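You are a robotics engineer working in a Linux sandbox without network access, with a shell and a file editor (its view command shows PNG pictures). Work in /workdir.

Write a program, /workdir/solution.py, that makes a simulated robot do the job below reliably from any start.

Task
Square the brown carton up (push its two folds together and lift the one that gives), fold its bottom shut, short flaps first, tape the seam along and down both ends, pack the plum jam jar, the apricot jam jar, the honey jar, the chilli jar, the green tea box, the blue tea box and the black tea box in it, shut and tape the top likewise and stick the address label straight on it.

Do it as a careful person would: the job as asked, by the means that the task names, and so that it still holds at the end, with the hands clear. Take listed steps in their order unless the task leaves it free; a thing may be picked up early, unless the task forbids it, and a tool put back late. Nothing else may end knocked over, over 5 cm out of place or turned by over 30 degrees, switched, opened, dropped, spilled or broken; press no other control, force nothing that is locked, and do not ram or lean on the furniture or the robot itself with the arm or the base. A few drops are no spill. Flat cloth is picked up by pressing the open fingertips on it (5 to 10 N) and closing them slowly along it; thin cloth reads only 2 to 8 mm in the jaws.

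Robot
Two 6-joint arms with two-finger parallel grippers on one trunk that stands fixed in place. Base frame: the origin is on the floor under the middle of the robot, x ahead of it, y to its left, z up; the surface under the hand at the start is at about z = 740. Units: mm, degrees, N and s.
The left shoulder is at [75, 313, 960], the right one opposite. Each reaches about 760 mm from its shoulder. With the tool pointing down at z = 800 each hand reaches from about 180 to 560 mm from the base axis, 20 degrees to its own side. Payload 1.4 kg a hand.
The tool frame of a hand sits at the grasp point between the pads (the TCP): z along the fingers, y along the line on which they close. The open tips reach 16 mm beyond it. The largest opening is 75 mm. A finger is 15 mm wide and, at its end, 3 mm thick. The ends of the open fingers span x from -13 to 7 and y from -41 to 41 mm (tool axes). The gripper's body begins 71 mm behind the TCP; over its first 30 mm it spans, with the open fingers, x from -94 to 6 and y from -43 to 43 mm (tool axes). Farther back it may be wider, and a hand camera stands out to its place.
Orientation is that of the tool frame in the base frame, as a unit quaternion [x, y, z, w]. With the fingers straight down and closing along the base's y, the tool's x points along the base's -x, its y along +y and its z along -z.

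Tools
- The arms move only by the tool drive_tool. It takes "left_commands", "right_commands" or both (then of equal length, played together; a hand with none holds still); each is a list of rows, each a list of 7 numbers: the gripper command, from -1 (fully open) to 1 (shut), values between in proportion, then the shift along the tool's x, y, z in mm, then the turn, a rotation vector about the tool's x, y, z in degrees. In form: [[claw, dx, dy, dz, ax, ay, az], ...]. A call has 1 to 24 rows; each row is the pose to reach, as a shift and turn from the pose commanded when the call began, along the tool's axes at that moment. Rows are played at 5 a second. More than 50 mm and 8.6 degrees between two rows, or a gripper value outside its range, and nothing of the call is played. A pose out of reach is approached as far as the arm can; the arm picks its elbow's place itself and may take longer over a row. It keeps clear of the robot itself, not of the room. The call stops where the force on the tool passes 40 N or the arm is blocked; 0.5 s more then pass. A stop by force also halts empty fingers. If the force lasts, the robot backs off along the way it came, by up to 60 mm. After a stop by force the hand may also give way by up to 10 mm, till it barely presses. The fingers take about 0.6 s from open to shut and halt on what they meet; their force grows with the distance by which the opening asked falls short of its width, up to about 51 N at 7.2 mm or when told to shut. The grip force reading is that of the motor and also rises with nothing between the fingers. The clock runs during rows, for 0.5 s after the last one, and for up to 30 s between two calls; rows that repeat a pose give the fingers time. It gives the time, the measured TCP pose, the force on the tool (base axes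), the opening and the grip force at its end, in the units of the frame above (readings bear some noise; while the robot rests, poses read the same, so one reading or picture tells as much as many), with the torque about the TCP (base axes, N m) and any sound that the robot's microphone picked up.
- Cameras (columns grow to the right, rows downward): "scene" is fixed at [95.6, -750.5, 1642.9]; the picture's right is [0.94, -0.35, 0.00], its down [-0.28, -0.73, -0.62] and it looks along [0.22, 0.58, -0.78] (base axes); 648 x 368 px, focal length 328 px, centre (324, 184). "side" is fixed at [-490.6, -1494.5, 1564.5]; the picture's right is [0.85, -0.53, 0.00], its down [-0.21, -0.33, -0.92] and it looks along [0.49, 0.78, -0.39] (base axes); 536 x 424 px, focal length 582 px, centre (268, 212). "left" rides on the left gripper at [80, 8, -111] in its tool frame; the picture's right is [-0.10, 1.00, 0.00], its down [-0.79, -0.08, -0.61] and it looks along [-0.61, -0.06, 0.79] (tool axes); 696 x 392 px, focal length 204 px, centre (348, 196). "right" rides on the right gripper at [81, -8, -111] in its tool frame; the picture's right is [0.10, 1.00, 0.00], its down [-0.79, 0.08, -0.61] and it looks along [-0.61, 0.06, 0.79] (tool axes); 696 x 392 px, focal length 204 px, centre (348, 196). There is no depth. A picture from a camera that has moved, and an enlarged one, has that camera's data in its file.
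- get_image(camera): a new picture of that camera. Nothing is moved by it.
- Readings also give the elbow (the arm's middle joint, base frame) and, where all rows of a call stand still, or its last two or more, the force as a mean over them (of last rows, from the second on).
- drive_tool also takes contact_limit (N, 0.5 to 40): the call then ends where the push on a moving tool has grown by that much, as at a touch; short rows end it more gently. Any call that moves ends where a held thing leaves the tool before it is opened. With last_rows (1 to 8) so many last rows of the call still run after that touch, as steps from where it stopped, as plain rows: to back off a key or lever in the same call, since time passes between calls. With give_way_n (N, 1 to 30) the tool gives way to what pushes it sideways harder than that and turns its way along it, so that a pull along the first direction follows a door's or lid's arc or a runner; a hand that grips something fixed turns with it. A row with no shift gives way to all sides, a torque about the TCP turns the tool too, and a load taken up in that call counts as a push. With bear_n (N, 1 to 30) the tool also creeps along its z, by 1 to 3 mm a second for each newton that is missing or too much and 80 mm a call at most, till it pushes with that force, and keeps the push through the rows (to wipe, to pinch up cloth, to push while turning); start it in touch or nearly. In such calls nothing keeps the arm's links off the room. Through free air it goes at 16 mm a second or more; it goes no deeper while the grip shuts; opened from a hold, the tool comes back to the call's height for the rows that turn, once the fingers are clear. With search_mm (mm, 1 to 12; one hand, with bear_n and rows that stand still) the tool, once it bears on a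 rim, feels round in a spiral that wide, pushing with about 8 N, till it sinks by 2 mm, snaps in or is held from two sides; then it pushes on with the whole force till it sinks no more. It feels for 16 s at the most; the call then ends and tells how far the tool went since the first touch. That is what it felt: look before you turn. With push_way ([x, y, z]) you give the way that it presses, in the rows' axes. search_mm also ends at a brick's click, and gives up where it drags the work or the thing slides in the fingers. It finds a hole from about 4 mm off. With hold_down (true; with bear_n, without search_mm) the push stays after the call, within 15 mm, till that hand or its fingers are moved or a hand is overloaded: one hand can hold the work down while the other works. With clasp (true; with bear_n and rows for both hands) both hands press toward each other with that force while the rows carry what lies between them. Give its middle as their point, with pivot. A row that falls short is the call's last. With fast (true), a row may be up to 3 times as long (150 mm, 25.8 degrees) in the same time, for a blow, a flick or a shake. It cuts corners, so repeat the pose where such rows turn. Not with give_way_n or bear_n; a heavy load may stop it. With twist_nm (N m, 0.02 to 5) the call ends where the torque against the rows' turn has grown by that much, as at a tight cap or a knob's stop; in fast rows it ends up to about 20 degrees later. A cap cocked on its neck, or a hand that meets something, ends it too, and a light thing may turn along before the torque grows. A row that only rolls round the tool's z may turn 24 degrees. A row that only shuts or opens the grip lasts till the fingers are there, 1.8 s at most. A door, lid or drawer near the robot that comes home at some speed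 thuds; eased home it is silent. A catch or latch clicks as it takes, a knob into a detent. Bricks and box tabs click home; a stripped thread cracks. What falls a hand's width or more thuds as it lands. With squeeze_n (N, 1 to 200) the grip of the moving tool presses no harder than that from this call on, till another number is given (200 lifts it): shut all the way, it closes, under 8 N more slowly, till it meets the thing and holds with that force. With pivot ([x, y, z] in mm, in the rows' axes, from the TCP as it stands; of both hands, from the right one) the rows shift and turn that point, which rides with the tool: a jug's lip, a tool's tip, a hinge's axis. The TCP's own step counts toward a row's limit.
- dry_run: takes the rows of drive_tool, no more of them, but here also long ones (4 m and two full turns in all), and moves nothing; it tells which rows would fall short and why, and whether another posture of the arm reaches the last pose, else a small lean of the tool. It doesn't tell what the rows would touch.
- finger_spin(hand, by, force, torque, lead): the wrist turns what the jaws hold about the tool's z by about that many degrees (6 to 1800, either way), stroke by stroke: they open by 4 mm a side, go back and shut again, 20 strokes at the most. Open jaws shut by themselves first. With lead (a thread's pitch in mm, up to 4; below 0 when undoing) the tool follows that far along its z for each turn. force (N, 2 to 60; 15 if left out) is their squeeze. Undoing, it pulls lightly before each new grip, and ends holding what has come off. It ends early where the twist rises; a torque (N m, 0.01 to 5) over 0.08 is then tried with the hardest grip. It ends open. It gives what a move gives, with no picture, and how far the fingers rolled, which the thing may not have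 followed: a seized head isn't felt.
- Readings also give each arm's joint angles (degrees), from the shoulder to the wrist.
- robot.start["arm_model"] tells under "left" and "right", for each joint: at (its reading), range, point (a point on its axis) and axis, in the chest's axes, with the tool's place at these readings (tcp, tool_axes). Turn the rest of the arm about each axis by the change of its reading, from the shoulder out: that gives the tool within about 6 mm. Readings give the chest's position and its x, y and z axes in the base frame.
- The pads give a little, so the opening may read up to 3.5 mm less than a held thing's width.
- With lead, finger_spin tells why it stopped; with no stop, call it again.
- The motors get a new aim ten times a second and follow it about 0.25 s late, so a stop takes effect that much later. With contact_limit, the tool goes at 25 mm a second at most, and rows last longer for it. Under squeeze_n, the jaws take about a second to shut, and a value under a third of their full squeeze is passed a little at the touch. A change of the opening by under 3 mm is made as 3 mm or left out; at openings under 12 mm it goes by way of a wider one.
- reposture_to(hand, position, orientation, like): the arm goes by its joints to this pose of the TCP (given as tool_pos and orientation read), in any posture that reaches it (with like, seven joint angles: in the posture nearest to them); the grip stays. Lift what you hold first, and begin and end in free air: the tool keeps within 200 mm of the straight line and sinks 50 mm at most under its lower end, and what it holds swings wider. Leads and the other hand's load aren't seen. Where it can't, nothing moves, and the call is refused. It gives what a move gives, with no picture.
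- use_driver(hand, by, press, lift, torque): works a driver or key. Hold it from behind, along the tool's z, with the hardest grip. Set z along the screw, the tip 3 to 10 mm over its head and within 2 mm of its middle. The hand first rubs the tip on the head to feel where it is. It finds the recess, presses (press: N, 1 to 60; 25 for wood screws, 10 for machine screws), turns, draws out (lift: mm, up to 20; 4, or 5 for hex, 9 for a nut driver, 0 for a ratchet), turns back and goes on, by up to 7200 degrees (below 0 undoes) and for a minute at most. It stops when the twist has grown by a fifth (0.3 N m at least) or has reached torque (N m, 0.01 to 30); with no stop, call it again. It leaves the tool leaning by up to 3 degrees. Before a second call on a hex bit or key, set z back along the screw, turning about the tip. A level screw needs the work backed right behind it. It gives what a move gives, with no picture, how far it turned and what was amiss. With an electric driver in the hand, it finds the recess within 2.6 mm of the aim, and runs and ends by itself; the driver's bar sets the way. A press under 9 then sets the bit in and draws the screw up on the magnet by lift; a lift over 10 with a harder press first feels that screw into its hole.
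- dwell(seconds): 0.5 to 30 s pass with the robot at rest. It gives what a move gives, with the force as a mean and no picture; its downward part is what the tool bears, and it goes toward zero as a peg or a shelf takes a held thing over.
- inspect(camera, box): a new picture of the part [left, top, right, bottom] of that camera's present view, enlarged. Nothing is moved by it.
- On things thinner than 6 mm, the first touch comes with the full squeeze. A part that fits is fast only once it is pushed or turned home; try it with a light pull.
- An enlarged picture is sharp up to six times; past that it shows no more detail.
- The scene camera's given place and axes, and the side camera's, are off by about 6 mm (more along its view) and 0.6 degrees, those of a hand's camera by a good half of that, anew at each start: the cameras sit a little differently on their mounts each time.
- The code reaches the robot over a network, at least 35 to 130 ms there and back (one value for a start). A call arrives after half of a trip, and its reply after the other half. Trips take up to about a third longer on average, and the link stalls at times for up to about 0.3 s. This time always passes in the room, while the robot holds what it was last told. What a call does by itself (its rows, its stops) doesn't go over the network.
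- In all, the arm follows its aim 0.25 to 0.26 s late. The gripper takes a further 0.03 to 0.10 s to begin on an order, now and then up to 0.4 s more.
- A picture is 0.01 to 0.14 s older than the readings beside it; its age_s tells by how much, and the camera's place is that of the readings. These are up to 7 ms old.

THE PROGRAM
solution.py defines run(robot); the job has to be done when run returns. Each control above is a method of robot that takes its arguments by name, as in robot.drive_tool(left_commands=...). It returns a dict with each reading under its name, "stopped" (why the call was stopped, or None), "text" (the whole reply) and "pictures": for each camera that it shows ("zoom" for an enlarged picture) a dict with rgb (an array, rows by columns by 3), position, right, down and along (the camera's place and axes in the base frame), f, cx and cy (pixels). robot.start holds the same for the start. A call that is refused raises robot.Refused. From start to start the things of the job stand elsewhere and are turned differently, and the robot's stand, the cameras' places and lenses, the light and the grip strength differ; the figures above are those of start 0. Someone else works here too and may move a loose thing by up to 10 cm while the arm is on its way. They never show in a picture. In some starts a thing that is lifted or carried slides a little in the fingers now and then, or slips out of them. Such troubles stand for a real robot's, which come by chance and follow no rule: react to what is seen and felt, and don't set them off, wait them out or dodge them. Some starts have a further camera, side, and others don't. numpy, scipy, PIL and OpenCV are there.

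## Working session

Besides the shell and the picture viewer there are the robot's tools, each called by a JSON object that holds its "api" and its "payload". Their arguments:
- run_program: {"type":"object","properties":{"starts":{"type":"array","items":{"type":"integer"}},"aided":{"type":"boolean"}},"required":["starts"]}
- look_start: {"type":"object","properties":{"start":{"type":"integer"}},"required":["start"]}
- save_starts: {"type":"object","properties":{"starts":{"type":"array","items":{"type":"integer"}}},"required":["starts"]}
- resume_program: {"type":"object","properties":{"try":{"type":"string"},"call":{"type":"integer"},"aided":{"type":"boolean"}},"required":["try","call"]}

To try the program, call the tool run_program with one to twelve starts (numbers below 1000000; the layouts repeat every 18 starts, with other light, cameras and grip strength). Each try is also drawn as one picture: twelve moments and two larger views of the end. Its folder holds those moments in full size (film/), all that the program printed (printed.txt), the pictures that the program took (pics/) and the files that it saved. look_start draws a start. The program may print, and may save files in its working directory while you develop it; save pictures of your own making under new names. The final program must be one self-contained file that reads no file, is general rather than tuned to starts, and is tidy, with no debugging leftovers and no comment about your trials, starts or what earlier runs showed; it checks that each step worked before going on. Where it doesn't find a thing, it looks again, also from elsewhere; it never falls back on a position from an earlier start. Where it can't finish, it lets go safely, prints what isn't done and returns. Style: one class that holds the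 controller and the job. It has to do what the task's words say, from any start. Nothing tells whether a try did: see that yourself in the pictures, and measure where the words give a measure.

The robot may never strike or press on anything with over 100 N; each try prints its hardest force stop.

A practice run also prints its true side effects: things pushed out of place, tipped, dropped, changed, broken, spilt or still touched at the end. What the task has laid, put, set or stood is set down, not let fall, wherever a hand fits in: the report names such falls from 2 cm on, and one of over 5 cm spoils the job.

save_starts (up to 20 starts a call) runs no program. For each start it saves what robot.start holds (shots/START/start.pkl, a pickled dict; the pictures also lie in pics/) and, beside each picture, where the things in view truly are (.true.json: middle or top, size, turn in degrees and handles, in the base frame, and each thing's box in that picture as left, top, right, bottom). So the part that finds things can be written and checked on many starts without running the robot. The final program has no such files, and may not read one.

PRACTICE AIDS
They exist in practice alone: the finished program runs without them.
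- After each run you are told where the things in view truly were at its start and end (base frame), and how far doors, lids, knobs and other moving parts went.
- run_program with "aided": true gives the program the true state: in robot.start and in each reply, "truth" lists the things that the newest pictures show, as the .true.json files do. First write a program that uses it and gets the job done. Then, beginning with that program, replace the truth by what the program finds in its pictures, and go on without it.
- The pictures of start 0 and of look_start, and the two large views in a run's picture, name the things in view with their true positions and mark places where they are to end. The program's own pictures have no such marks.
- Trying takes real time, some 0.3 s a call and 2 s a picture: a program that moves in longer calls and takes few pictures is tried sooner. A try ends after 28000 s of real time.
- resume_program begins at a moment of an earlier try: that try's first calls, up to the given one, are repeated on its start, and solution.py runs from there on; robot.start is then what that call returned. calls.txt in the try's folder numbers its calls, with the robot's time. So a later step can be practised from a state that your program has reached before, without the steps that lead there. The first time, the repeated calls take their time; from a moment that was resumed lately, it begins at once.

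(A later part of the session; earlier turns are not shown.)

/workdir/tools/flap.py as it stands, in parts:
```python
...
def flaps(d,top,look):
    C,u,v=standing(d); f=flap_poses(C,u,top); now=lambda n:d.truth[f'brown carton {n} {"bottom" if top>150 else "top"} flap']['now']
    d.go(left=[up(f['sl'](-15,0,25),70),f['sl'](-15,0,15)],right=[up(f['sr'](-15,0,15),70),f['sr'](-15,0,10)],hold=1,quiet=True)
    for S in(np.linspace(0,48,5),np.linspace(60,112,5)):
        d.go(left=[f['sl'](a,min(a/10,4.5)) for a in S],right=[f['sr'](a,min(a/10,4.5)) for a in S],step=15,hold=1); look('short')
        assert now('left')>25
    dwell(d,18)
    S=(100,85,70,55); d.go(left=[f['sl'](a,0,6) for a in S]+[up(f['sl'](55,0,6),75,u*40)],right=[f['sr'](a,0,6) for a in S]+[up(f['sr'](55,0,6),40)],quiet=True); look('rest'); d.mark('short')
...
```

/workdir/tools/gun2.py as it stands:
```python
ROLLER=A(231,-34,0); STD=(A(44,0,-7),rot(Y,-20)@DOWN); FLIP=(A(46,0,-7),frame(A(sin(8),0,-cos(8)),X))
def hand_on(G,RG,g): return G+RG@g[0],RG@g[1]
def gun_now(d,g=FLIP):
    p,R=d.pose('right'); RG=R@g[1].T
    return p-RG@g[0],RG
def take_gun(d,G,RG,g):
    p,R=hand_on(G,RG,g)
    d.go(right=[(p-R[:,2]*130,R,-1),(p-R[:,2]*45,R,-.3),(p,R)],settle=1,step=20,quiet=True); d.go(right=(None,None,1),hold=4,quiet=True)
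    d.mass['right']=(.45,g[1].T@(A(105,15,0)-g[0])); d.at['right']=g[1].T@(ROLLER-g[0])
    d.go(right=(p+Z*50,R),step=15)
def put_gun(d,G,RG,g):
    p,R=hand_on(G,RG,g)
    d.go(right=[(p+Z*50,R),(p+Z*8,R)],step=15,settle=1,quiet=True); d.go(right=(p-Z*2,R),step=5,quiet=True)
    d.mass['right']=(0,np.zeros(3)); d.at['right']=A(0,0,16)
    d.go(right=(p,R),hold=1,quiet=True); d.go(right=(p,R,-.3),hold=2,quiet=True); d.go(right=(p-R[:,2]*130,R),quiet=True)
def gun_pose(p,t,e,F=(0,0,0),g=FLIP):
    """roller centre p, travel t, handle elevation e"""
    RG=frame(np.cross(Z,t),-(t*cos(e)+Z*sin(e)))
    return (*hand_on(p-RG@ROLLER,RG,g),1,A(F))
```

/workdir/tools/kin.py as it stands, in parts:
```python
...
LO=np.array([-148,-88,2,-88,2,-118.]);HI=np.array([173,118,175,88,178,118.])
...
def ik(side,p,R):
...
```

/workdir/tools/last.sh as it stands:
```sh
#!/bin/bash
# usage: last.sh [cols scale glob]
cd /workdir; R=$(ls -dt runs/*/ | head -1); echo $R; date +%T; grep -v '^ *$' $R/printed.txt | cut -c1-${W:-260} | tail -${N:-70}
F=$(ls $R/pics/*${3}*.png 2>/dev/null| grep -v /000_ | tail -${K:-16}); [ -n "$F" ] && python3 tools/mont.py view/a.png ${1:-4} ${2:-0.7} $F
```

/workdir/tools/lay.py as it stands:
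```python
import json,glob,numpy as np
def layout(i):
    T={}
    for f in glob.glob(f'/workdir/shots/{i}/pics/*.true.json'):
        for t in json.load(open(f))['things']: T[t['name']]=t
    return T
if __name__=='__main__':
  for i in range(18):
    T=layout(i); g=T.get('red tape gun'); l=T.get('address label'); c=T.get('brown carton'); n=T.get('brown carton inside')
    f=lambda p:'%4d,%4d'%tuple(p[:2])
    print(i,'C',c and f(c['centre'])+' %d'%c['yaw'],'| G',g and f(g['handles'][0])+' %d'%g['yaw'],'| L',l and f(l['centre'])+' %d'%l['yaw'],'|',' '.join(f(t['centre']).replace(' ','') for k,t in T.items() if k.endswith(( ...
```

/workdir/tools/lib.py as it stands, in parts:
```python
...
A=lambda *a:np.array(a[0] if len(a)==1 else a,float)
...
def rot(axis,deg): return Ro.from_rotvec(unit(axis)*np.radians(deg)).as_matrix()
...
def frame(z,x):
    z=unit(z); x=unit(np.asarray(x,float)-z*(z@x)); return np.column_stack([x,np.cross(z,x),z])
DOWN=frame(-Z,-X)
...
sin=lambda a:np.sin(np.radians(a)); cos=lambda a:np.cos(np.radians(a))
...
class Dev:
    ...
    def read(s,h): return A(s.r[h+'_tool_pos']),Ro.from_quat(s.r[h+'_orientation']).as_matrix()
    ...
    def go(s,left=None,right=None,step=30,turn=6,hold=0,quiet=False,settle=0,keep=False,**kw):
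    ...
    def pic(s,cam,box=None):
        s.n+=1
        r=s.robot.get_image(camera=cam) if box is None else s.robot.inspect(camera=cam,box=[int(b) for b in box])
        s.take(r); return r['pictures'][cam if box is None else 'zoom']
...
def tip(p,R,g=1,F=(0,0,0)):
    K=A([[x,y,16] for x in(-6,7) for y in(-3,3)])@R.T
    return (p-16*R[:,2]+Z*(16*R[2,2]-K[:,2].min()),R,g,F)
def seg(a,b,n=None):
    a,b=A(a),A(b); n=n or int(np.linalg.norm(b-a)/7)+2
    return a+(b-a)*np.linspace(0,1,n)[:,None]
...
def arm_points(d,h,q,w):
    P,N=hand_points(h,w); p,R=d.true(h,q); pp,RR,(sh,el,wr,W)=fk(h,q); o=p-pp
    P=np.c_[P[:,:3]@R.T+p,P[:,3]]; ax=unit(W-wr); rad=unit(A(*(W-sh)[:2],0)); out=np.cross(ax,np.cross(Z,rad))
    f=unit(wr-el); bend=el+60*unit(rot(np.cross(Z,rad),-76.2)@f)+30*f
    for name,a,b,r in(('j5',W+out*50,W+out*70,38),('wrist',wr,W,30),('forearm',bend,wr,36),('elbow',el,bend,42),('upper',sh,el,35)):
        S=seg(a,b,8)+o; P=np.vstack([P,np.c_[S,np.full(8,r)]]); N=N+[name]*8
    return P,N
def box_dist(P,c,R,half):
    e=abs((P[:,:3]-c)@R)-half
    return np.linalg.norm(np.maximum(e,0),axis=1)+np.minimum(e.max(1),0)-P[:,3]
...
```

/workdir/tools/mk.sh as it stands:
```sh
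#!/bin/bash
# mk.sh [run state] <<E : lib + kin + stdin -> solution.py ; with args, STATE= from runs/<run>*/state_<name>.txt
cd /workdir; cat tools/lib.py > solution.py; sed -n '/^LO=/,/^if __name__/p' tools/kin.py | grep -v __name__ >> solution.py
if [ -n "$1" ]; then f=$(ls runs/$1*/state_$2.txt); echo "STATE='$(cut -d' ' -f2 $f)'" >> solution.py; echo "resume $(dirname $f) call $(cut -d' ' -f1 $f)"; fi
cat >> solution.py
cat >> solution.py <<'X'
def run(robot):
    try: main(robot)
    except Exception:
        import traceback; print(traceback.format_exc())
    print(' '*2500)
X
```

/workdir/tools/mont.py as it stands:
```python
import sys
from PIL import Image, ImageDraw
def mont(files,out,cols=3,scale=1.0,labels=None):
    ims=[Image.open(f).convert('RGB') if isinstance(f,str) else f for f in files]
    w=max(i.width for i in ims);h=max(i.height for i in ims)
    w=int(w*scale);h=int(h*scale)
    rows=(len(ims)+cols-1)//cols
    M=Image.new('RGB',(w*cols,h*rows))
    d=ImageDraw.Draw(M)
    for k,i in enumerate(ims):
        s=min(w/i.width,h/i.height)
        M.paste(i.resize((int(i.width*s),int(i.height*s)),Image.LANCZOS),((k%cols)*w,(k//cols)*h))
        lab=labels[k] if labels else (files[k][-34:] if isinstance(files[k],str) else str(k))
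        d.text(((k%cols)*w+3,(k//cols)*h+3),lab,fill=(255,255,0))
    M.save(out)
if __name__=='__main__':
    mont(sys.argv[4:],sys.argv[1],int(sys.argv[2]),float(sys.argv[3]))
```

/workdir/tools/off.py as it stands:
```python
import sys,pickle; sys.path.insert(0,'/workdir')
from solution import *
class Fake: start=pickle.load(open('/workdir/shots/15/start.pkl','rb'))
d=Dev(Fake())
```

View /workdir/view/a.png

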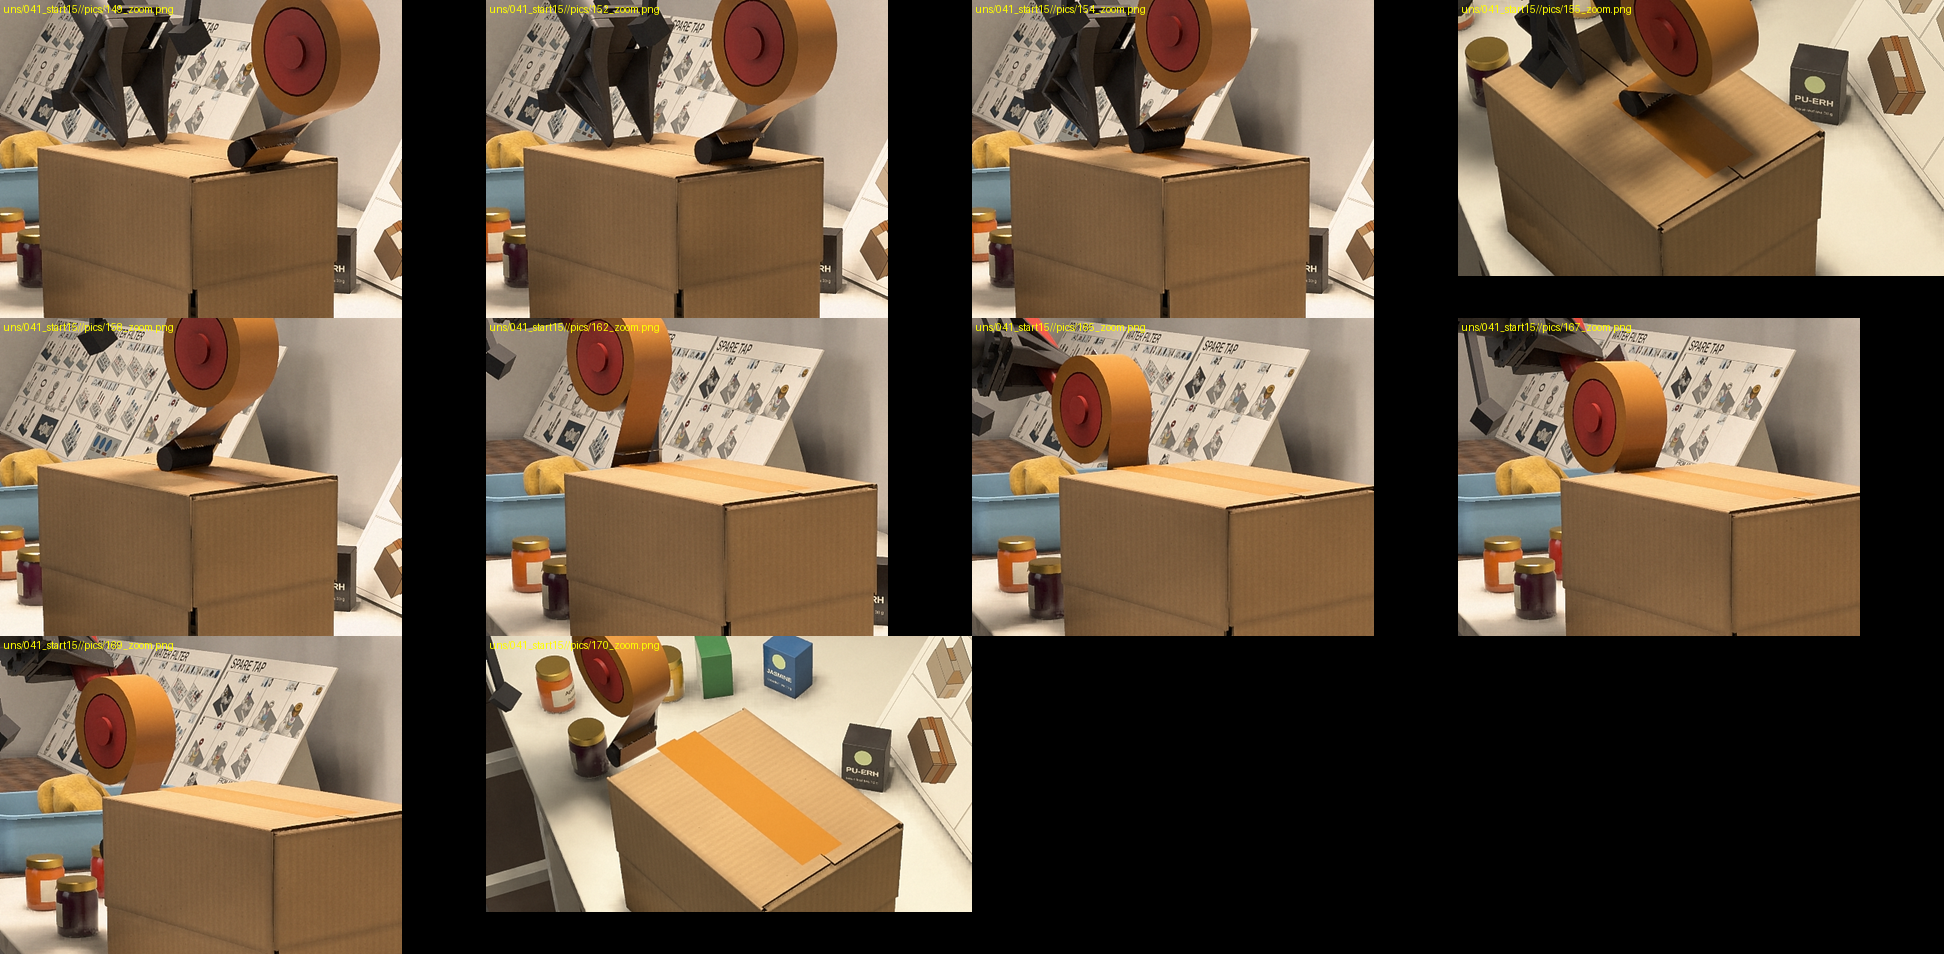

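```bash
cd /workdir
tail -3 runs/041_start15/calls.txt | cut -c1-150
cat > /tmp/m.py <<'E'
def main(robot):
    d=Dev(robot)
    u=rot(Z,18)@Y; v=np.cross(u,Z); P=lambda a,b,c:A(430,-89,927)+a*u+b*v+c*Z
    d.mass['right']=(.45,FLIP[1].T@(A(105,15,0)-FLIP[0])); d.grip['right']=1.; d.grip['left']=1.
    d.go(right=[gun_pose(P(190,0,70),u,62),gun_pose(P(-150,0,70),u,90)],quiet=True)
    R=frame(-Z*cos(35)-u*sin(35),u)
    d.go(left=[(A(250,520,1020),DOWN),(P(200,0,0),frame(-Z*cos(20)-u*sin(20),u))],quiet=True); d.pic('left')
E
cat tools/flap.py tools/gun2.py /tmp/m.py | tools/mk.sh
```

```text
136 272.1 s drive_tool
137 272.2 s inspect
138 272.2 s inspect
```

{"api": "resume_program", "payload": {"try": "runs/041_start15", "call": 138}}

```text
start 15: the program ran to its end; ended at 278 s after 2 calls; force stops 0; side effects: none; picture: runs/042_start15/film.png
truly, at the start (base frame, mm): brown carton middle [463.0, 70.0, 742.0], turned -90.0 degrees; plum jam jar middle [343.0, 237.0, 771.0], turned -158.0 degrees; brown carton inside top [418.0, 70.0, 828.0], turned -90.0 degrees; apricot jam jar middle [340.0, 377.0, 771.0], turned 73.0 degrees; honey jar middle [478.0, 342.0, 771.0], turned -95.0 degrees; chilli jar middle [429.0, 412.0, 771.0], turned 163.0 degrees; green tea box middle [541.0, 331.0, 774.0], turned 80.0 degrees; blue tea box middle [631.0, 294.0, 774.0], turned 121.0 degrees; black tea box middle [644.0, 83.0, 774.0], turned -38.0 degrees; address label middle [513.0, -455.0, 815.0], turned -90.0 degrees; brown carton back bottom flap middle [369.0, -100.0, 752.0], turned to 0.0 degrees (shut 90.0, open 0.0); brown carton front bottom flap middle [369.0, 70.0, 742.0], turned to 0.0 degrees (shut 90.0, open 0.0); brown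 carton right bottom flap middle [373.0, -135.0, 745.0], turned to -0.0 degrees (shut 90.0, open 0.0); brown carton left bottom flap middle [373.0, 105.0, 749.0], turned to 0.0 degrees (shut 90.0, open 0.0); brown carton back wall middle [463.0, -100.0, 752.0], turned to 178.0 degrees (shut 90.0, open 0.0); brown carton right wall middle [463.0, -135.0, 745.0], turned to 2.0 degrees (shut 90.0, open 0.0)
truly, at the end (base frame, mm): brown carton middle [341.0, -93.0, 876.0], turned -74.0 degrees; plum jam jar middle [343.0, 237.0, 771.0], turned -158.0 degrees; brown carton inside top [424.0, -68.0, 921.0], turned -74.0 degrees; apricot jam jar middle [340.0, 377.0, 771.0], turned 73.0 degrees; honey jar middle [478.0, 342.0, 771.0], turned -95.0 degrees; chilli jar middle [429.0, 412.0, 771.0], turned 163.0 degrees; green tea box middle [541.0, 331.0, 774.0], turned 80.0 degrees; blue tea box middle [631.0, 294.0, 774.0], turned 121.0 degrees; black tea box middle [644.0, 83.0, 774.0], turned -38.0 degrees; address label middle [513.0, -455.0, 815.0], turned -90.0 degrees; brown carton right bottom flap middle [448.0, -146.0, 923.0], turned to 89.9 degrees (shut 90.0, open 0.0); yellow t-shirt middle [469.0, 693.0, 777.0], its own corners (two of the hem, then the upper outer ends) [[473.0, 614.0, 746.0], [465.0, 686.0, 746.0], [567.0, 742.0, 746.0], [392.0, 638.0, 746.0]], the middle of its top edge [492.0, 777.0, 750.0], 21% lying open; brown carton right wall middle [459.0, -187.0, 876.0], turned to 88.6 degrees (shut 90.0, open 0.0); brown carton back bottom flap middle [467.0, -60.0, 927.0], turned to 90.1 degrees (shut 90.0, open 0.0); washing basket middle [478.0, 690.0, 780.0], turned 0.0 degrees; brown carton front bottom flap middle [382.0, -81.0, 927.0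], turned to 90.2 degrees (shut 90.0, open 0.0)
truly, parts that move: brown carton back bottom flap turns from 90 (shut) to 0 (open) degrees: 0 at the start, 0 to 90.3 on the way, 90.1 at the end; brown carton front bottom flap turns from 90 (shut) to 0 (open) degrees: 0 at the start, 0 to 90.3 on the way, 90.2 at the end; brown carton right bottom flap turns from 90 (shut) to 0 (open) degrees: -0 at the start, -0 to 90 on the way, 89.9 at the end; brown carton left bottom flap turns from 90 (shut) to 0 (open) degrees: 0 at the start, 0 to 90 on the way, 89.9 at the end; brown carton back wall turns from 90 (shut) to 0 (open) degrees: 178 at the start, 91.4 to 178 on the way, 91.4 at the end; brown carton right wall turns from 90 (shut) to 0 (open) degrees: 2 at the start, 2 to 88.6 on the way, 88.6 at the end; brown carton left wall turns from 90 (shut) to 0 (open) degrees: 88.6 at the start, 88.6 to 88.6 on the way, 88.6 at the end
```

```bash
cd /workdir; K=1 tools/last.sh 1 1 left
```

```text
runs/042_start15/
11:29:00
  ## 2 heard: thud
  ## 2 stopped in row 1 (right hand): the held thing left the tool; the commanded pose is now the measured one
[2] STOP t=278 l p=[195.4 692.1 987.4] e=[0. 0. 0.] r=[0. 0. 0.] F=[ 0.6 -0.3  0.1] w=0.0 q=[-67  36  53  85  91 -64] stopped in row 1 (right hand): the held thing left the tool;
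[2] STOP t=278 r p=[ 488.5 -274.1 1210.9] e=[ -5.1 -12.3  28.9] r=[ 2.6 -7.3 -1.5] F=[ 0.4 -0.2 -0.8] w=0.0 q=[ -4 -14 109  -3  70  -3] stopped in row 1 (right hand): the held thing left the tool;
Traceback (most recent call last):
  File "solution.py", line 303, in run
    try: main(robot)
         ~~~~^^^^^^^
  File "solution.py", line 301, in main
    d.go(left=[(A(250,520,1020),DOWN),(P(200,0,0),frame(-Z*cos(20)-u*sin(20),u))],quiet=True); d.pic('left')
    ~~~~^^^^^^^^^^^^^^^^^^^^^^^^^^^^^^^^^^^^^^^^^^^^^^^^^^^^^^^^^^^^^^^^^^^^^^^^^^^^^^^^^^^^^
  File "solution.py", line 96, in go
    r=s.send(rows,**kw)
  File "solution.py", line 78, in send
    if r['stopped']: s.show('STOP'); raise RuntimeError(r['stopped'])
                                     ^^^^^^^^^^^^^^^^^^^^^^^^^^^^^^^^
RuntimeError: stopped in row 1 (right hand): the held thing left the tool; the commanded pose is now the measured one
```

View /workdir/view/a.png

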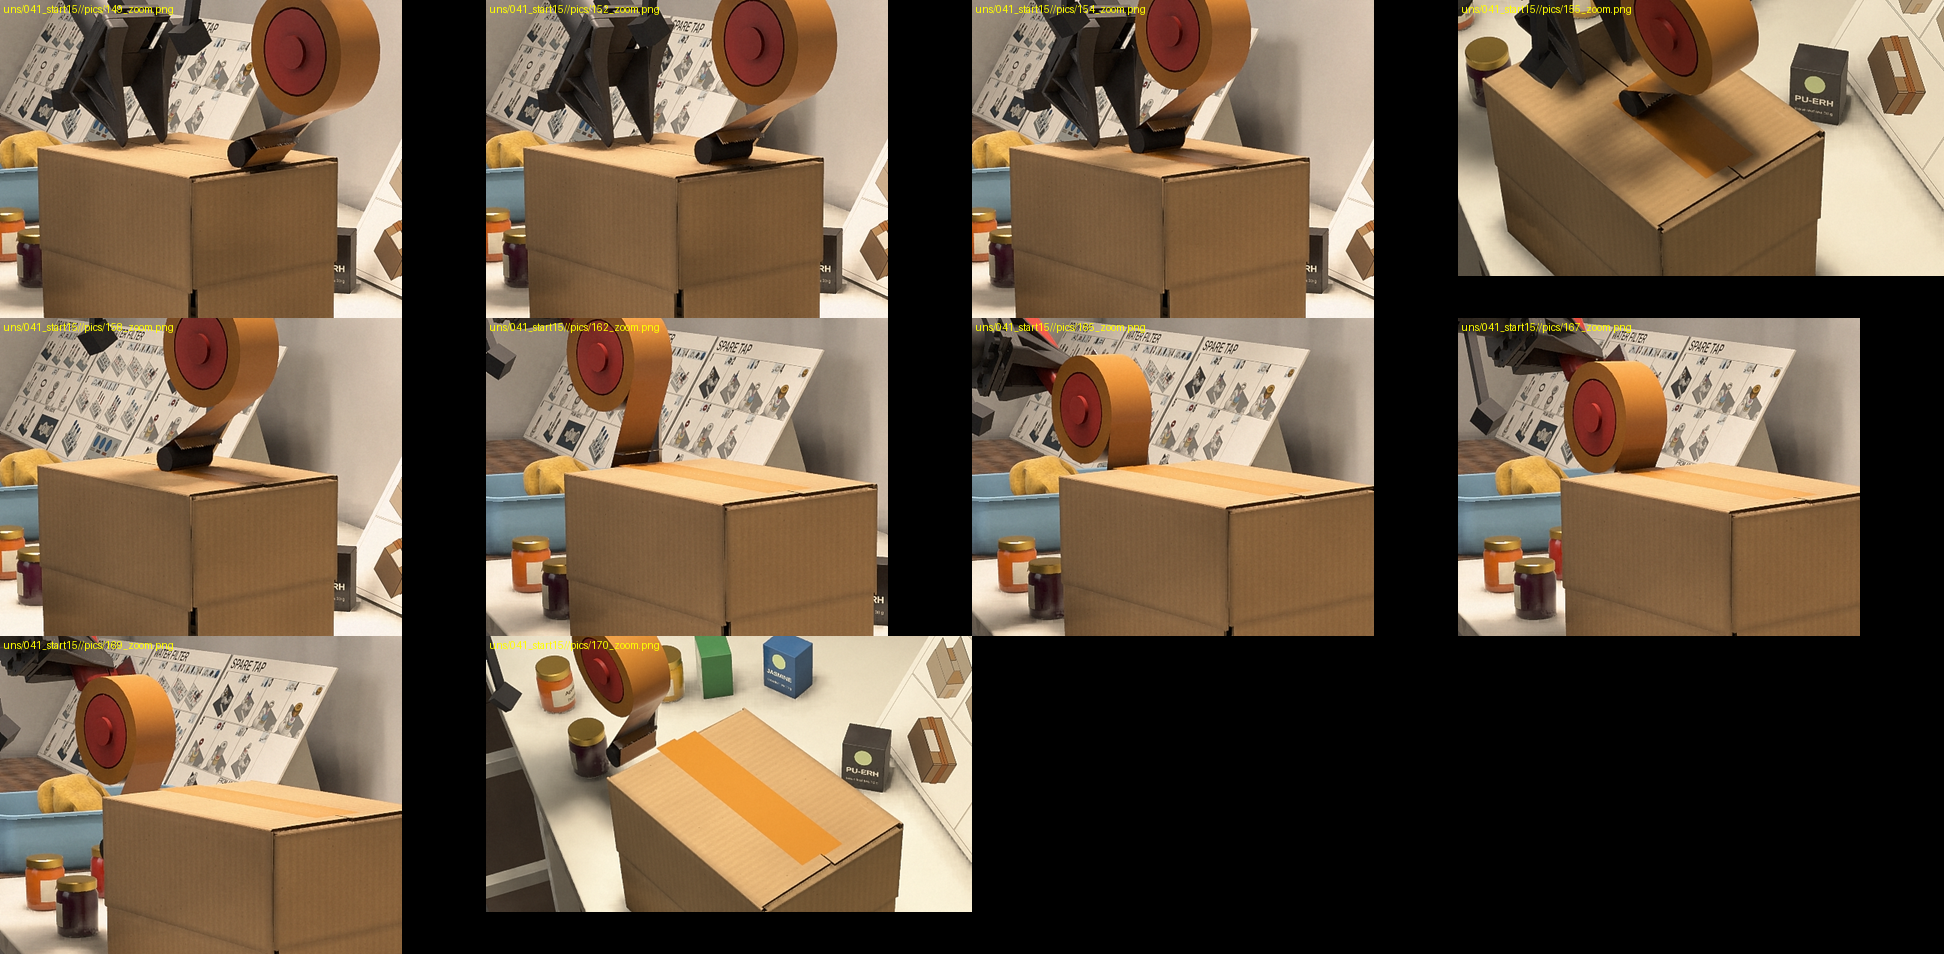

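```bash
cd /workdir; sed -i 's|^F=\$(ls|rm -f view/a.png; F=$(ls|' tools/last.sh; ls runs/042_start15/film; python3 tools/mont.py view/a.png 3 0.6 $(ls runs/042_start15/film/* | tail -6); python3 -c "
from PIL import Image; print(Image.open('/workdir/view/a.png').size)"
```

```text
00_230s.png
01_230s.png
02_243s.png
03_243s.png
04_243s.png
05_261s.png
06_261s.png
07_277s.png
08_277s.png
09_277s.png
10_278s.png
11_278s.png
(1152, 480)
```

View /workdir/view/a.png

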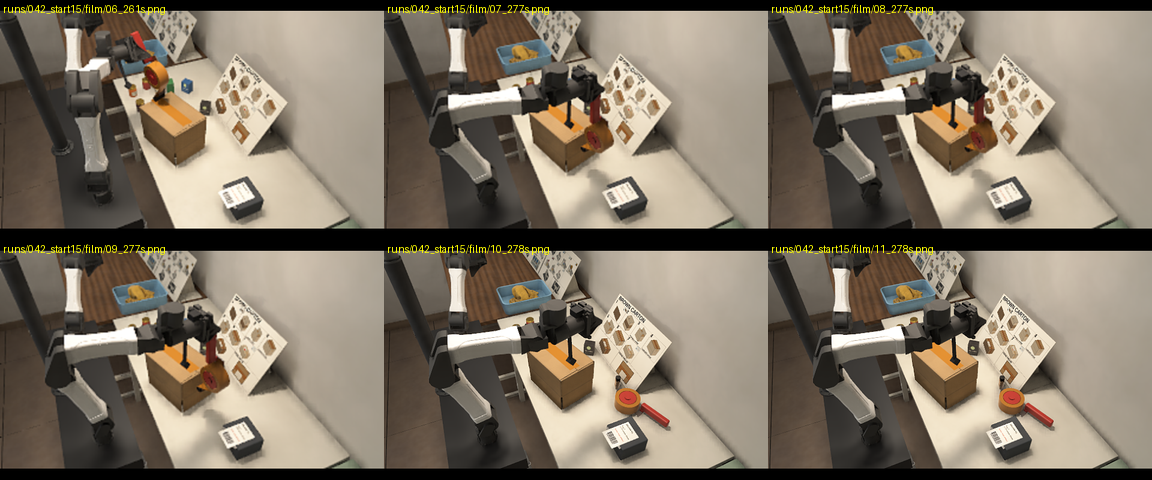

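```bash
cd /workdir
cat > /tmp/m.py <<'E'
def main(robot):
    d=Dev(robot)
    u=rot(Z,18)@Y; v=np.cross(u,Z); P=lambda a,b,c:A(430,-89,927)+a*u+b*v+c*Z
    d.mass['right']=(.45,FLIP[1].T@(A(105,15,0)-FLIP[0])); d.grip['right']=1.; d.grip['left']=1.
    d.pic('right')
    for a,z,e in((190,40,62),(80,40,75),(-30,40,85),(-150,40,90)): d.go(right=gun_pose(P(a,0,z),u,e),step=15); d.pic('right')
    d.go(left=[(A(250,520,1020),DOWN),(P(200,0,0),frame(-Z*cos(20)-u*sin(20),u))],quiet=True); d.pic('left')
E
cat tools/flap.py tools/gun2.py /tmp/m.py | tools/mk.sh
```

```text
(no output)
```

{"api": "resume_program", "payload": {"try": "runs/041_start15", "call": 138}}

```text
start 15: the program ran to its end; ended at 288 s after 11 calls; force stops 0; side effects: parcel gun is still touched; picture: runs/043_start15/film.png
truly, at the start (base frame, mm): brown carton middle [463.0, 70.0, 742.0], turned -90.0 degrees; plum jam jar middle [343.0, 237.0, 771.0], turned -158.0 degrees; brown carton inside top [418.0, 70.0, 828.0], turned -90.0 degrees; apricot jam jar middle [340.0, 377.0, 771.0], turned 73.0 degrees; honey jar middle [478.0, 342.0, 771.0], turned -95.0 degrees; chilli jar middle [429.0, 412.0, 771.0], turned 163.0 degrees; green tea box middle [541.0, 331.0, 774.0], turned 80.0 degrees; blue tea box middle [631.0, 294.0, 774.0], turned 121.0 degrees; black tea box middle [644.0, 83.0, 774.0], turned -38.0 degrees; address label middle [513.0, -455.0, 815.0], turned -90.0 degrees; brown carton back bottom flap middle [369.0, -100.0, 752.0], turned to 0.0 degrees (shut 90.0, open 0.0); brown carton front bottom flap middle [369.0, 70.0, 742.0], turned to 0.0 degrees (shut 90.0, open 0.0); brown carton right bottom flap middle [373.0, -135.0, 745.0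], turned to -0.0 degrees (shut 90.0, open 0.0); brown carton left bottom flap middle [373.0, 105.0, 749.0], turned to 0.0 degrees (shut 90.0, open 0.0); brown carton back wall middle [463.0, -100.0, 752.0], turned to 178.0 degrees (shut 90.0, open 0.0); brown carton right wall middle [463.0, -135.0, 745.0], turned to 2.0 degrees (shut 90.0, open 0.0)
truly, at the end (base frame, mm): brown carton middle [348.0, -116.0, 876.0], turned -72.0 degrees; plum jam jar middle [343.0, 237.0, 771.0], turned -158.0 degrees; brown carton inside top [430.0, -89.0, 921.0], turned -72.0 degrees; apricot jam jar middle [340.0, 377.0, 771.0], turned 73.0 degrees; honey jar middle [478.0, 342.0, 771.0], turned -95.0 degrees; chilli jar middle [429.0, 412.0, 771.0], turned 163.0 degrees; green tea box middle [541.0, 331.0, 774.0], turned 80.0 degrees; blue tea box middle [631.0, 294.0, 774.0], turned 121.0 degrees; black tea box middle [644.0, 83.0, 774.0], turned -38.0 degrees; address label middle [513.0, -455.0, 815.0], turned -90.0 degrees; red tape gun middle [483.0, -284.0, 1101.0], turned 64.0 degrees; brown carton left wall middle [393.0, 25.0, 876.0], turned to 88.6 degrees (shut 90.0, open 0.0); brown carton left bottom flap middle [406.0, -16.0, 923.0], turned to 89.9 degrees (shut 90.0, open 0.0); brown carton left top flap middle [393.0, 25.0, 787.0], turned to 1.1 degrees (shut 90.0, open 0.0); brown carton front bottom flap middle [389.0, -102.0, 927.0], turned to 90.2 degrees (shut 90.0, open 0.0); brown carton back bottom flap middle [473.0, -79.0, 927.0], turned to 90.1 degrees (shut 90.0, open 0.0)
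truly, parts that move: brown carton back bottom flap turns from 90 (shut) to 0 (open) degrees: 0 at the start, 0 to 90.1 on the way, 90.1 at the end; brown carton front bottom flap turns from 90 (shut) to 0 (open) degrees: 0 at the start, 0 to 90.2 on the way, 90.2 at the end; brown carton right bottom flap turns from 90 (shut) to 0 (open) degrees: -0 at the start, -0 to 89.9 on the way, 89.9 at the end; brown carton left bottom flap turns from 90 (shut) to 0 (open) degrees: 0 at the start, 0 to 89.9 on the way, 89.9 at the end; brown carton back wall turns from 90 (shut) to 0 (open) degrees: 178 at the start, 91.4 to 178 on the way, 91.4 at the end; brown carton right wall turns from 90 (shut) to 0 (open) degrees: 2 at the start, 2 to 88.6 on the way, 88.6 at the end; brown carton left wall turns from 90 (shut) to 0 (open) degrees: 88.6 at the start, 88.6 to 88.6 on the way, 88.6 at the end; brown carton left top flap turns from 90 (shut) to 0 (open) degrees: 1.1 at the start, 1.1 to 1.1 on the way, 1.1 at the end
```

```bash
cd /workdir; K=6 tools/last.sh 3 .6 
```

```text
runs/043_start15/
11:30:56
[2] go t=275 r p=[ 359.1  145.7 1166.6] e=[-1.3 -2.2 20.3] r=[ 3.3 -2.2 -1.6] F=[ 0.3  0.5 -5. ] w=21.8 q=[ 72  24  73   1 149 -22] 
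[4] go t=277 r p=[ 403.2   -2.2 1173.2] e=[-4.1 -5.8 18.7] r=[ 3.3 -2.5 -2. ] F=[ 0.9  1.5 -2.6] w=21.8 q=[ 55  -3 104  -4 131 -12] 
[6] go t=280 r p=[ 443.9 -141.3 1168.8] e=[-7.6 -9.  14.5] r=[ 3.1 -2.7 -2.4] F=[ 1.2  1.5 -2.8] w=21.8 q=[ 28 -18 117  -4 103  -5] 
[8] go t=283 r p=[ 482.4 -271.7 1145.1] e=[-11.1  -9.8  -6.9] r=[ 3.  -0.6 -2.5] F=[-2.3  0.7 -6.4] w=21.8 q=[ -3 -15 118  -6  72  -3] 
```

View /workdir/view/a.png

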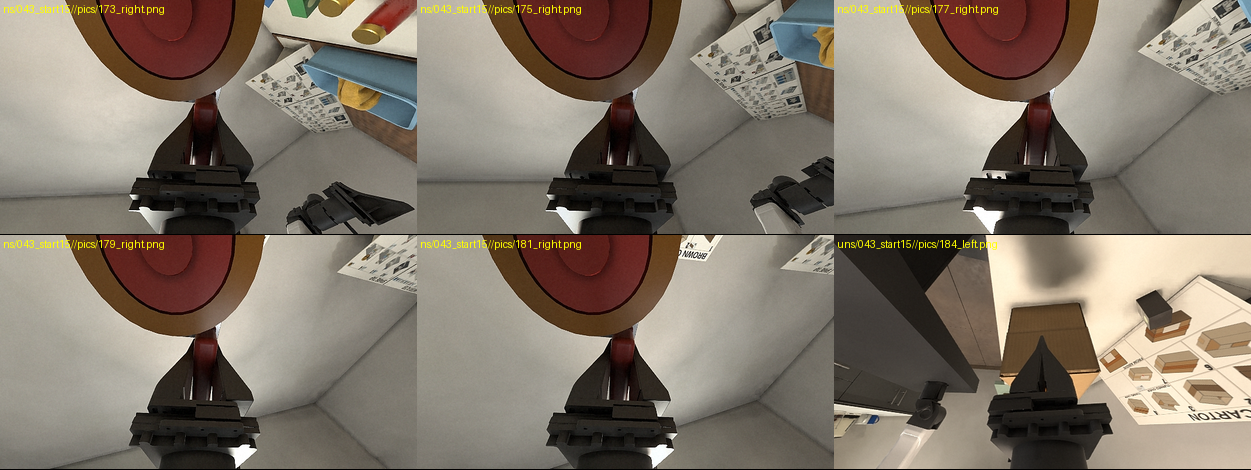

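```bash
cd /workdir; python3 -c "
from PIL import Image
im=Image.open('runs/043_start15/pics/184_left.png').crop((260,100,460,280)).resize((600,540),Image.BICUBIC); im.save('view/a.png')"
```

```text
(no output)
```

View /workdir/view/a.png

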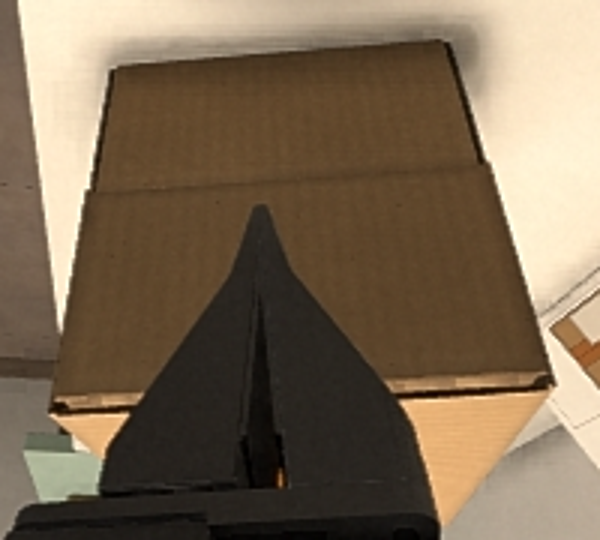

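```bash
cd /workdir
cat > /tmp/s4.py <<'E'
exec(open('/workdir/tools/off.py').read())
import sys,time
for h in H: d.cal[h]=np.zeros(15)
def marg(h,p,R):
    q,m=ik(h,p,R); lo=LO.copy(); lo[2]=25
    return min(m,(q-lo).min()),q
def gpts(R,g):
    RG=R[1]@g[1].T; G=R[0]-RG@g[0]
    Q=np.vstack([np.c_[seg((-65,0,0),(65,0,0),8),np.full(8,15)],[[126+30*cos(a),28+30*sin(a),0,27] for a in range(0,360,30)],[[231,-34,z,12] for z in(-15,0,15)]])
    return np.c_[Q[:,:3]@RG.T+G,Q[:,3]]
LINK=('j5','wrist','forearm','elbow','upper','motor')
def thin(h,q):
    Pp,N=arm_points(d,h,q,20); k=np.array([i%5==0 or n not in('finger','tip','body') for i,n in enumerate(N)]); return Pp[k],np.array(N)[k]
from scipy.spatial.distance import cdist
rng=np.random.default_rng(0)
top=int(sys.argv[1])
for Cx,Cy,yaw in((420,-45,18),(420,-100,10),(420,-100,25),(450,-60,30),(460,-100,40),(450,-140,15),(400,-140,0),(470,-40,45),(480,-80,20)):
    C=A(Cx,Cy,740+top);u=rot(Z,yaw)@Y;v=np.cross(u,Z); P=lambda a,b,c:C+a*u+b*v+c*Z
    first=min(marg('right',*gun_pose(P(a,0,z),u,e)[:2])[0] for a,z,e in((-140,-50,93),(-120,15,93),(-20,13,80)))
    Ls=[]
    while len(Ls)<500:
        a,b=rng.uniform(-50,95),rng.uniform(-65,70); tl,az,ro=rng.uniform(0,65),rng.uniform(0,360),rng.uniform(0,360)
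        R=frame(-Z*cos(tl)+sin(tl)*(u*cos(az)+v*sin(az)),rot(Z,ro)@X); p=tip(P(a,b,0),R)[0]; m,q=marg('left',p,R)
        if m<8: continue
        Pp,N=thin('left',q)
        if box_dist(Pp[N!='tip'],C-Z*top/2,np.column_stack([u,v,Z]),A(120,87,top/2)).min()<4: continue
        Ls.append((Pp,N,(a,b,tl,az,ro),q))
    for e in(40,25,10):
        Rs=[gun_pose(P(a,0,z),u,e) for a,z in((132,0),(132,-50))]; ms=[marg('right',*R[:2]) for R in Rs]
        if min(m for m,q in ms)<4: print(Cx,Cy,yaw,e,'unreach'); continue
        Q=[thin('right',q) for m,q in ms]; M=np.concatenate([n for _,n in Q]); Q=np.vstack([x for x,_ in Q]); Gp=np.vstack([gpts(R,FLIP) for R in Rs])
        best=[]
        for Pp,N,par,q in Ls:
            D=cdist(Pp[:,:3],Q[:,:3])-Pp[:,3:]-Q[:,3]; i,j=np.unravel_index(D.argmin(),D.shape)
            g=(cdist(Pp[:,:3],Gp[:,:3])-Pp[:,3:]-Gp[:,3]).min()
            best.append((min(D.min(),g+45),f'{N[i]}|{M[j]}={D.min():.0f} gun={g:.0f}',A(par).round(),q.round()))
        print(Cx,Cy,yaw,e,f'first={first:.0f} last={min(m for m,q in ms):.0f}',*max(best,key=lambda t:t[0])[1:])
E
timeout 560 python3 /tmp/s4.py 187
```

```text
420 -45 18 40 first=40 last=24 elbow|j5=5 gun=6 [ 76. -49.  17. 128.  21.] [  55.   14.  101.   51.  100. -103.]
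420 -45 18 25 first=40 last=20 upper|j5=24 gun=-11 [ 61. -40.  40. 128. 210.] [ 46.   4. 118.  21. 106.  78.]
420 -45 18 10 first=40 last=18 upper|j5=19 gun=41 [ 58. -43.  56. 133. 162.] [ 52.  -0. 130.  -3. 112.  28.]
420 -100 10 40 first=35 last=21 elbow|j5=8 gun=-23 [ 92. -25.  19. 137.  51.] [ 52.  23.  89.  50.  95. -78.]
420 -100 10 25 first=35 last=17 upper|j5=38 gun=2 [ 65. -57.  27. 126. 223.] [ 48.  16.  99.  40. 100.  91.]
420 -100 10 10 first=35 last=15 upper|j5=46 gun=11 [ 90. -40.  34. 104. 219.] [ 51.  14. 101.  40. 114.  90.]
420 -100 25 40 first=46 last=30 forearm|body=26 gun=-9 [ 92.  16.  32. 198. 204.] [28. 28. 87. 45. 64. 55.]
420 -100 25 25 first=46 last=26 camera|camera=25 gun=-10 [ 59. -18.  40. 159. 171.] [ 45.  16. 103.  21.  91.  42.]
420 -100 25 10 first=46 last=23 camera|camera=31 gun=-7 [ 92.  12.  56. 129. 176.] [ 52.   8. 120.   3. 120.  41.]
450 -60 30 40 first=56 last=36 forearm|body=36 gun=10 [ 80.  65.  28. 195. 268.] [ 19.  28.  87.  48.  67. 108.]
450 -60 30 25 first=56 last=31 upper|j5=35 gun=-8 [ 94.  39.  60. 202.  94.] [ 20.  16. 109.  17.  40. -51.]
450 -60 30 10 first=56 last=29 upper|j5=32 gun=33 [ 72. -61.  56. 142. 170.] [ 55.   4. 125.  -0. 117.  41.]
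460 -100 40 40 first=42 last=46 forearm|tip=67 gun=24 [ 42.  61.  60. 220.  84.] [ 25.  33.  85.  26.  38. -59.]
460 -100 40 25 first=42 last=33 upper|body=75 gun=20 [ 52.  55.  50. 198. 109.] [ 31.  25.  94.  18.  63. -30.]
460 -100 40 10 first=42 last=19 upper|body=71 gun=32 [ 61.  63.  52. 192. 121.] [ 30.  22.  99.  12.  66. -16.]
450 -140 15 40 first=45 last=29 forearm|body=4 gun=-33 [ 92.  54.  43. 186. 251.] [24. 38. 80. 35. 54. 96.]
450 -140 15 25 first=45 last=25 forearm|forearm=30 gun=5 [ 70. -55.  36. 121. 210.] [ 53.  24.  90.  36. 111.  84.]
450 -140 15 10 first=45 last=22 upper|j5=45 gun=4 [ 90. -54.  33. 162.  91.] [ 52.  23.  90.  35.  87. -41.]
400 -140 0 40 first=27 last=15 forearm|forearm=11 gun=-19 [ 95. -44.  21. 118. 182.] [48. 28. 78. 54. 97. 50.]
400 -140 0 25 first=27 last=12 elbow|j5=37 gun=-2 [ 65. -33.  35. 175.  96.] [ 45.  28.  81.  42.  69. -33.]
400 -140 0 10 first=27 last=10 camera|elbow=63 gun=15 [ 71. -52.  18. 117. 231.] [ 49.  26.  84.  54.  97. 100.]
470 -40 45 40 first=46 last=47 upper|body=48 gun=3 [ 73.  31.  54. 231.  98.] [ 20.  33.  79.  51.  38. -44.]
470 -40 45 25 first=46 last=36 upper|body=51 gun=5 [ 64. -19.  30. 176.  57.] [ 48.  18.  99.  33.  93. -77.]
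470 -40 45 10 first=46 last=23 upper|body=54 gun=14 [ 59.  44.  49. 186. 117.] [ 31.  13. 111.   9.  75. -32.]
480 -80 20 40 first=54 last=33 forearm|j5=3 gun=-6 [ 88. -63.  22. 138.  62.] [ 52.  26.  85.  49.  99. -67.]
480 -80 20 25 first=54 last=29 upper|j5=29 gun=8 [ 76. -12.  40. 139. 116.] [ 46.  22.  95.  25. 101. -30.]
480 -80 20 10 first=54 last=26 upper|j5=42 gun=37 [ 23. -45.  59. 152. 143.] [ 45.  18. 112.  -9.  92.  13.]
```

```bash
cd /workdir; sed -i 's/^for Cx,Cy,yaw in.*/for Cx,Cy,yaw in eval(sys.argv[2]):/; s/for e in(40,25,10)/for e in(40,25)/' /tmp/s4.py; timeout 560 python3 /tmp/s4.py 187 "[(x,y,a) for a in(45,60,75) for x,y in((420,-60),(420,-130),(460,-60),(460,-130),(430,20))]"; python3 - <<'E'
import sys; sys.path.insert(0,'/workdir/tools')
from lay import *
import json,glob
for i in range(18):
    L=layout(i); 
    g=lambda n:[round(x) for x in (L[n].get('centre') or L[n].get('top'))[:2]] if n in L else None
    print(i,'carton',g('brown carton'),'label',g('address label'),'goods',[g(n) for n in L if 'jar' in n or 'tea' in n if 'goal' not in n])
E
```

```text
420 -60 45 40 first=43 last=43 upper|finger=86 gun=39 [ 78.  68.  49. 250. 243.] [14. 45. 71. 76. 42. 71.]
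420 -60 45 25 first=43 last=34 upper|body=67 gun=20 [ 89.  51.  60. 230.  91.] [ 19.  20. 102.  35.  32. -50.]
420 -130 45 40 first=33 last=31 elbow|tip=90 gun=49 [ 15.  37.  39. 240. 248.] [ 31.  50.  57.  60.  52. 101.]
420 -130 45 25 first=33 last=28 upper|body=116 gun=54 [ 50.  54.  44. 234. 250.] [27. 38. 80. 45. 48. 98.]
460 -60 45 40 first=43 last=46 upper|body=77 gun=30 [ 60.  68.  48. 240. 246.] [14. 51. 60. 71. 42. 75.]
460 -60 45 25 first=43 last=34 upper|body=59 gun=22 [ 59.  22.  55. 227.  85.] [ 25.  25.  93.  32.  41. -58.]
460 -130 45 40 first=34 last=33 forearm|tip=80 gun=32 [ 29.  62.  47. 214. 101.] [ 33.  39.  69.  36.  59. -36.]
460 -130 45 25 first=34 last=28 elbow|body=84 gun=34 [ 29.  62.  47. 214. 101.] [ 33.  39.  69.  36.  59. -36.]
430 20 45 40 first=54 last=44 upper|body=40 gun=20 [ 78.  58.  58. 206. 115.] [ 10.   6. 121.  15.  43. -33.]
430 20 45 25 first=54 last=38 upper|body=13 gun=-22 [ 88. -31.  46. 202. 260.] [ 19.  -2. 136.  11.  57.  99.]
420 -60 60 40 first=30 last=27 elbow|tip=128 gun=83 [ 35.  69.  46. 251. 101.] [ 24.  37.  70.  60.  45. -41.]
420 -60 60 25 first=30 last=26 upper|tip=142 gun=86 [ 28.  64.  52. 238. 110.] [ 24.  26.  90.  34.  46. -24.]
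420 -130 60 40 first=22 last=15 elbow|tip=136 gun=113 [-31.  67.  30. 237. 256.] [ 31.  51.  49.  61.  66. 109.]
420 -130 60 25 first=22 last=11 elbow|tip=162 gun=103 [ -9.  51.  55. 246.  80.] [ 34.  39.  71.  35.  44. -56.]
460 -60 60 40 first=30 last=28 elbow|tip=127 gun=77 [  9.  53.  35. 241. 265.] [ 22.  40.  72.  54.  57. 109.]
460 -60 60 25 first=30 last=25 upper|tip=127 gun=82 [  9.  53.  35. 241. 265.] [ 22.  40.  72.  54.  57. 109.]
460 -130 60 40 first=22 last=16 elbow|tip=123 gun=91 [-45.  59.  32. 212. 257.] [ 32.  53.  47.  51.  74. 108.]
460 -130 60 25 first=22 last=11 elbow|tip=158 gun=89 [ 14.  60.  51. 238.  91.] [ 32.  41.  67.  38.  50. -45.]
430 20 60 40 first=40 last=44 upper|tip=92 gun=46 [ 78.  65.  28. 273. 260.] [11. 32. 81. 79. 64. 90.]
430 20 60 25 first=40 last=31 upper|tip=80 gun=31 [ 78.  65.  28. 273. 260.] [11. 32. 81. 79. 64. 90.]
420 -60 75 40 first=19 last=12 elbow|tip=171 gun=111 [-23.  60.  30. 264. 247.] [23. 45. 61. 67. 61. 91.]
420 -60 75 25 first=19 last=5 upper|tip=181 gun=134 [-23.  60.  30. 264. 247.] [23. 45. 61. 67. 61. 91.]
420 -130 75 40 first=12 last=6 forearm|tip=174 gun=110 [-49.  57.  60. 232. 110.] [ 36.  30.  94.  -0.  64. -23.]
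420 -130 75 25 unreach
460 -60 75 40 first=9 last=14 elbow|tip=163 gun=117 [-46.  40.  51. 243. 103.] [ 27.  40.  70.  33.  53. -36.]
460 -60 75 25 first=9 last=5 upper|tip=181 gun=126 [-18.  58.  35. 257. 262.] [ 21.  45.  63.  59.  57. 106.]
460 -130 75 40 first=-11 last=7 forearm|tip=164 gun=106 [-44.  49.  57. 232. 111.] [ 35.  38.  77.  12.  63. -23.]
460 -130 75 25 unreach
430 20 75 40 first=27 last=26 upper|tip=138 gun=93 [-34.  47.  27. 226. 266.] [ 19.  25.  91.  43.  72. 105.]
430 20 75 25 first=27 last=22 upper|tip=140 gun=103 [-17.  40.  42. 239. 268.] [ 14.  23. 104.  29.  54. 104.]
0 carton [340, -42] label [339, -590] goods [[339, 149], [302, 310], [528, 221], [422, 285], [441, 155], [619, 256], [574, 5]]
1 carton None label [413, -355] goods [[213, 329], [521, 484], [236, 524], [415, 521], [472, 347], [248, 419], [352, 324]]
2 carton [463, 120] label [513, -405] goods [[420, 466], [299, 348], [637, 310], [461, 327], [546, 477], [309, 432], [541, 305]]
3 carton [433, 60] label [502, -470] goods [[577, 293], [367, 268], [648, 29], [445, 300], [702, 288], [409, 435], [600, 420]]
4 carton [352, 57] label [575, -469] goods [[350, 286], [279, 425], [551, 308], [605, 229], [582, 391], [441, 355], [454, 469]]
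5 carton [422, 103] label [466, -423] goods [[363, 280], [374, 532], [360, 376], [446, 463], [550, 292], [444, 362], [555, 452]]
6 carton [402, -50] label [400, -599] goods [[447, 350], [338, 151], [434, 145], [620, 211], [277, 284], [560, 71], [411, 245]]
7 carton [406, 73] label [443, -494] goods [[402, 344], [382, 265], [503, 375], [545, 247], [468, 256], [669, 217], [648, 313]]
8 carton [460, 5] label [558, -545] goods [[401, 357], [406, 225], [493, 258], [735, 208], [531, 401], [565, 302], [633, 183]]
9 carton [394, 58] label [540, -483] goods [[442, 315], [352, 262], [725, 286], [485, 451], [629, 154], [588, 372], [351, 364]]
10 carton None label [561, -427] goods [[373, 320], [401, 516], [674, 235], [374, 409], [749, 303], [610, 432], [471, 311]]
11 carton [363, 70] label [413, -455] goods [[265, 231], [247, 410], [244, 335], [457, 430], [403, 331], [482, 348], [575, 246]]
12 carton [376, 16] label [369, -512] goods [[199, 187], [191, 31], [370, 303], [470, 205], [375, 422], [248, 299], [298, 209]]
13 carton [463, 120] label [513, -405] goods [[370, 307], [459, 485], [683, 284], [640, 175], [649, 94], [625, 387], [533, 327]]
14 carton None label [563, -405] goods [[390, 351], [368, 451], [540, 272], [695, 157], [752, 257], [489, 421], [679, 366]]
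15 carton [463, 70] label [513, -455] goods [[343, 237], [340, 377], [478, 342], [429, 412], [541, 331], [631, 294], [644, 83]]
16 carton [364, 111] label [421, -445] goods [[413, 388], [387, 463], [369, 288], [287, 365], [517, 362], [582, 191], [451, 553]]
17 carton [487, 93] label [444, -462] goods [[324, 286], [441, 319], [424, 409], [590, 366], [292, 94], [547, 285], [677, 331]]
```

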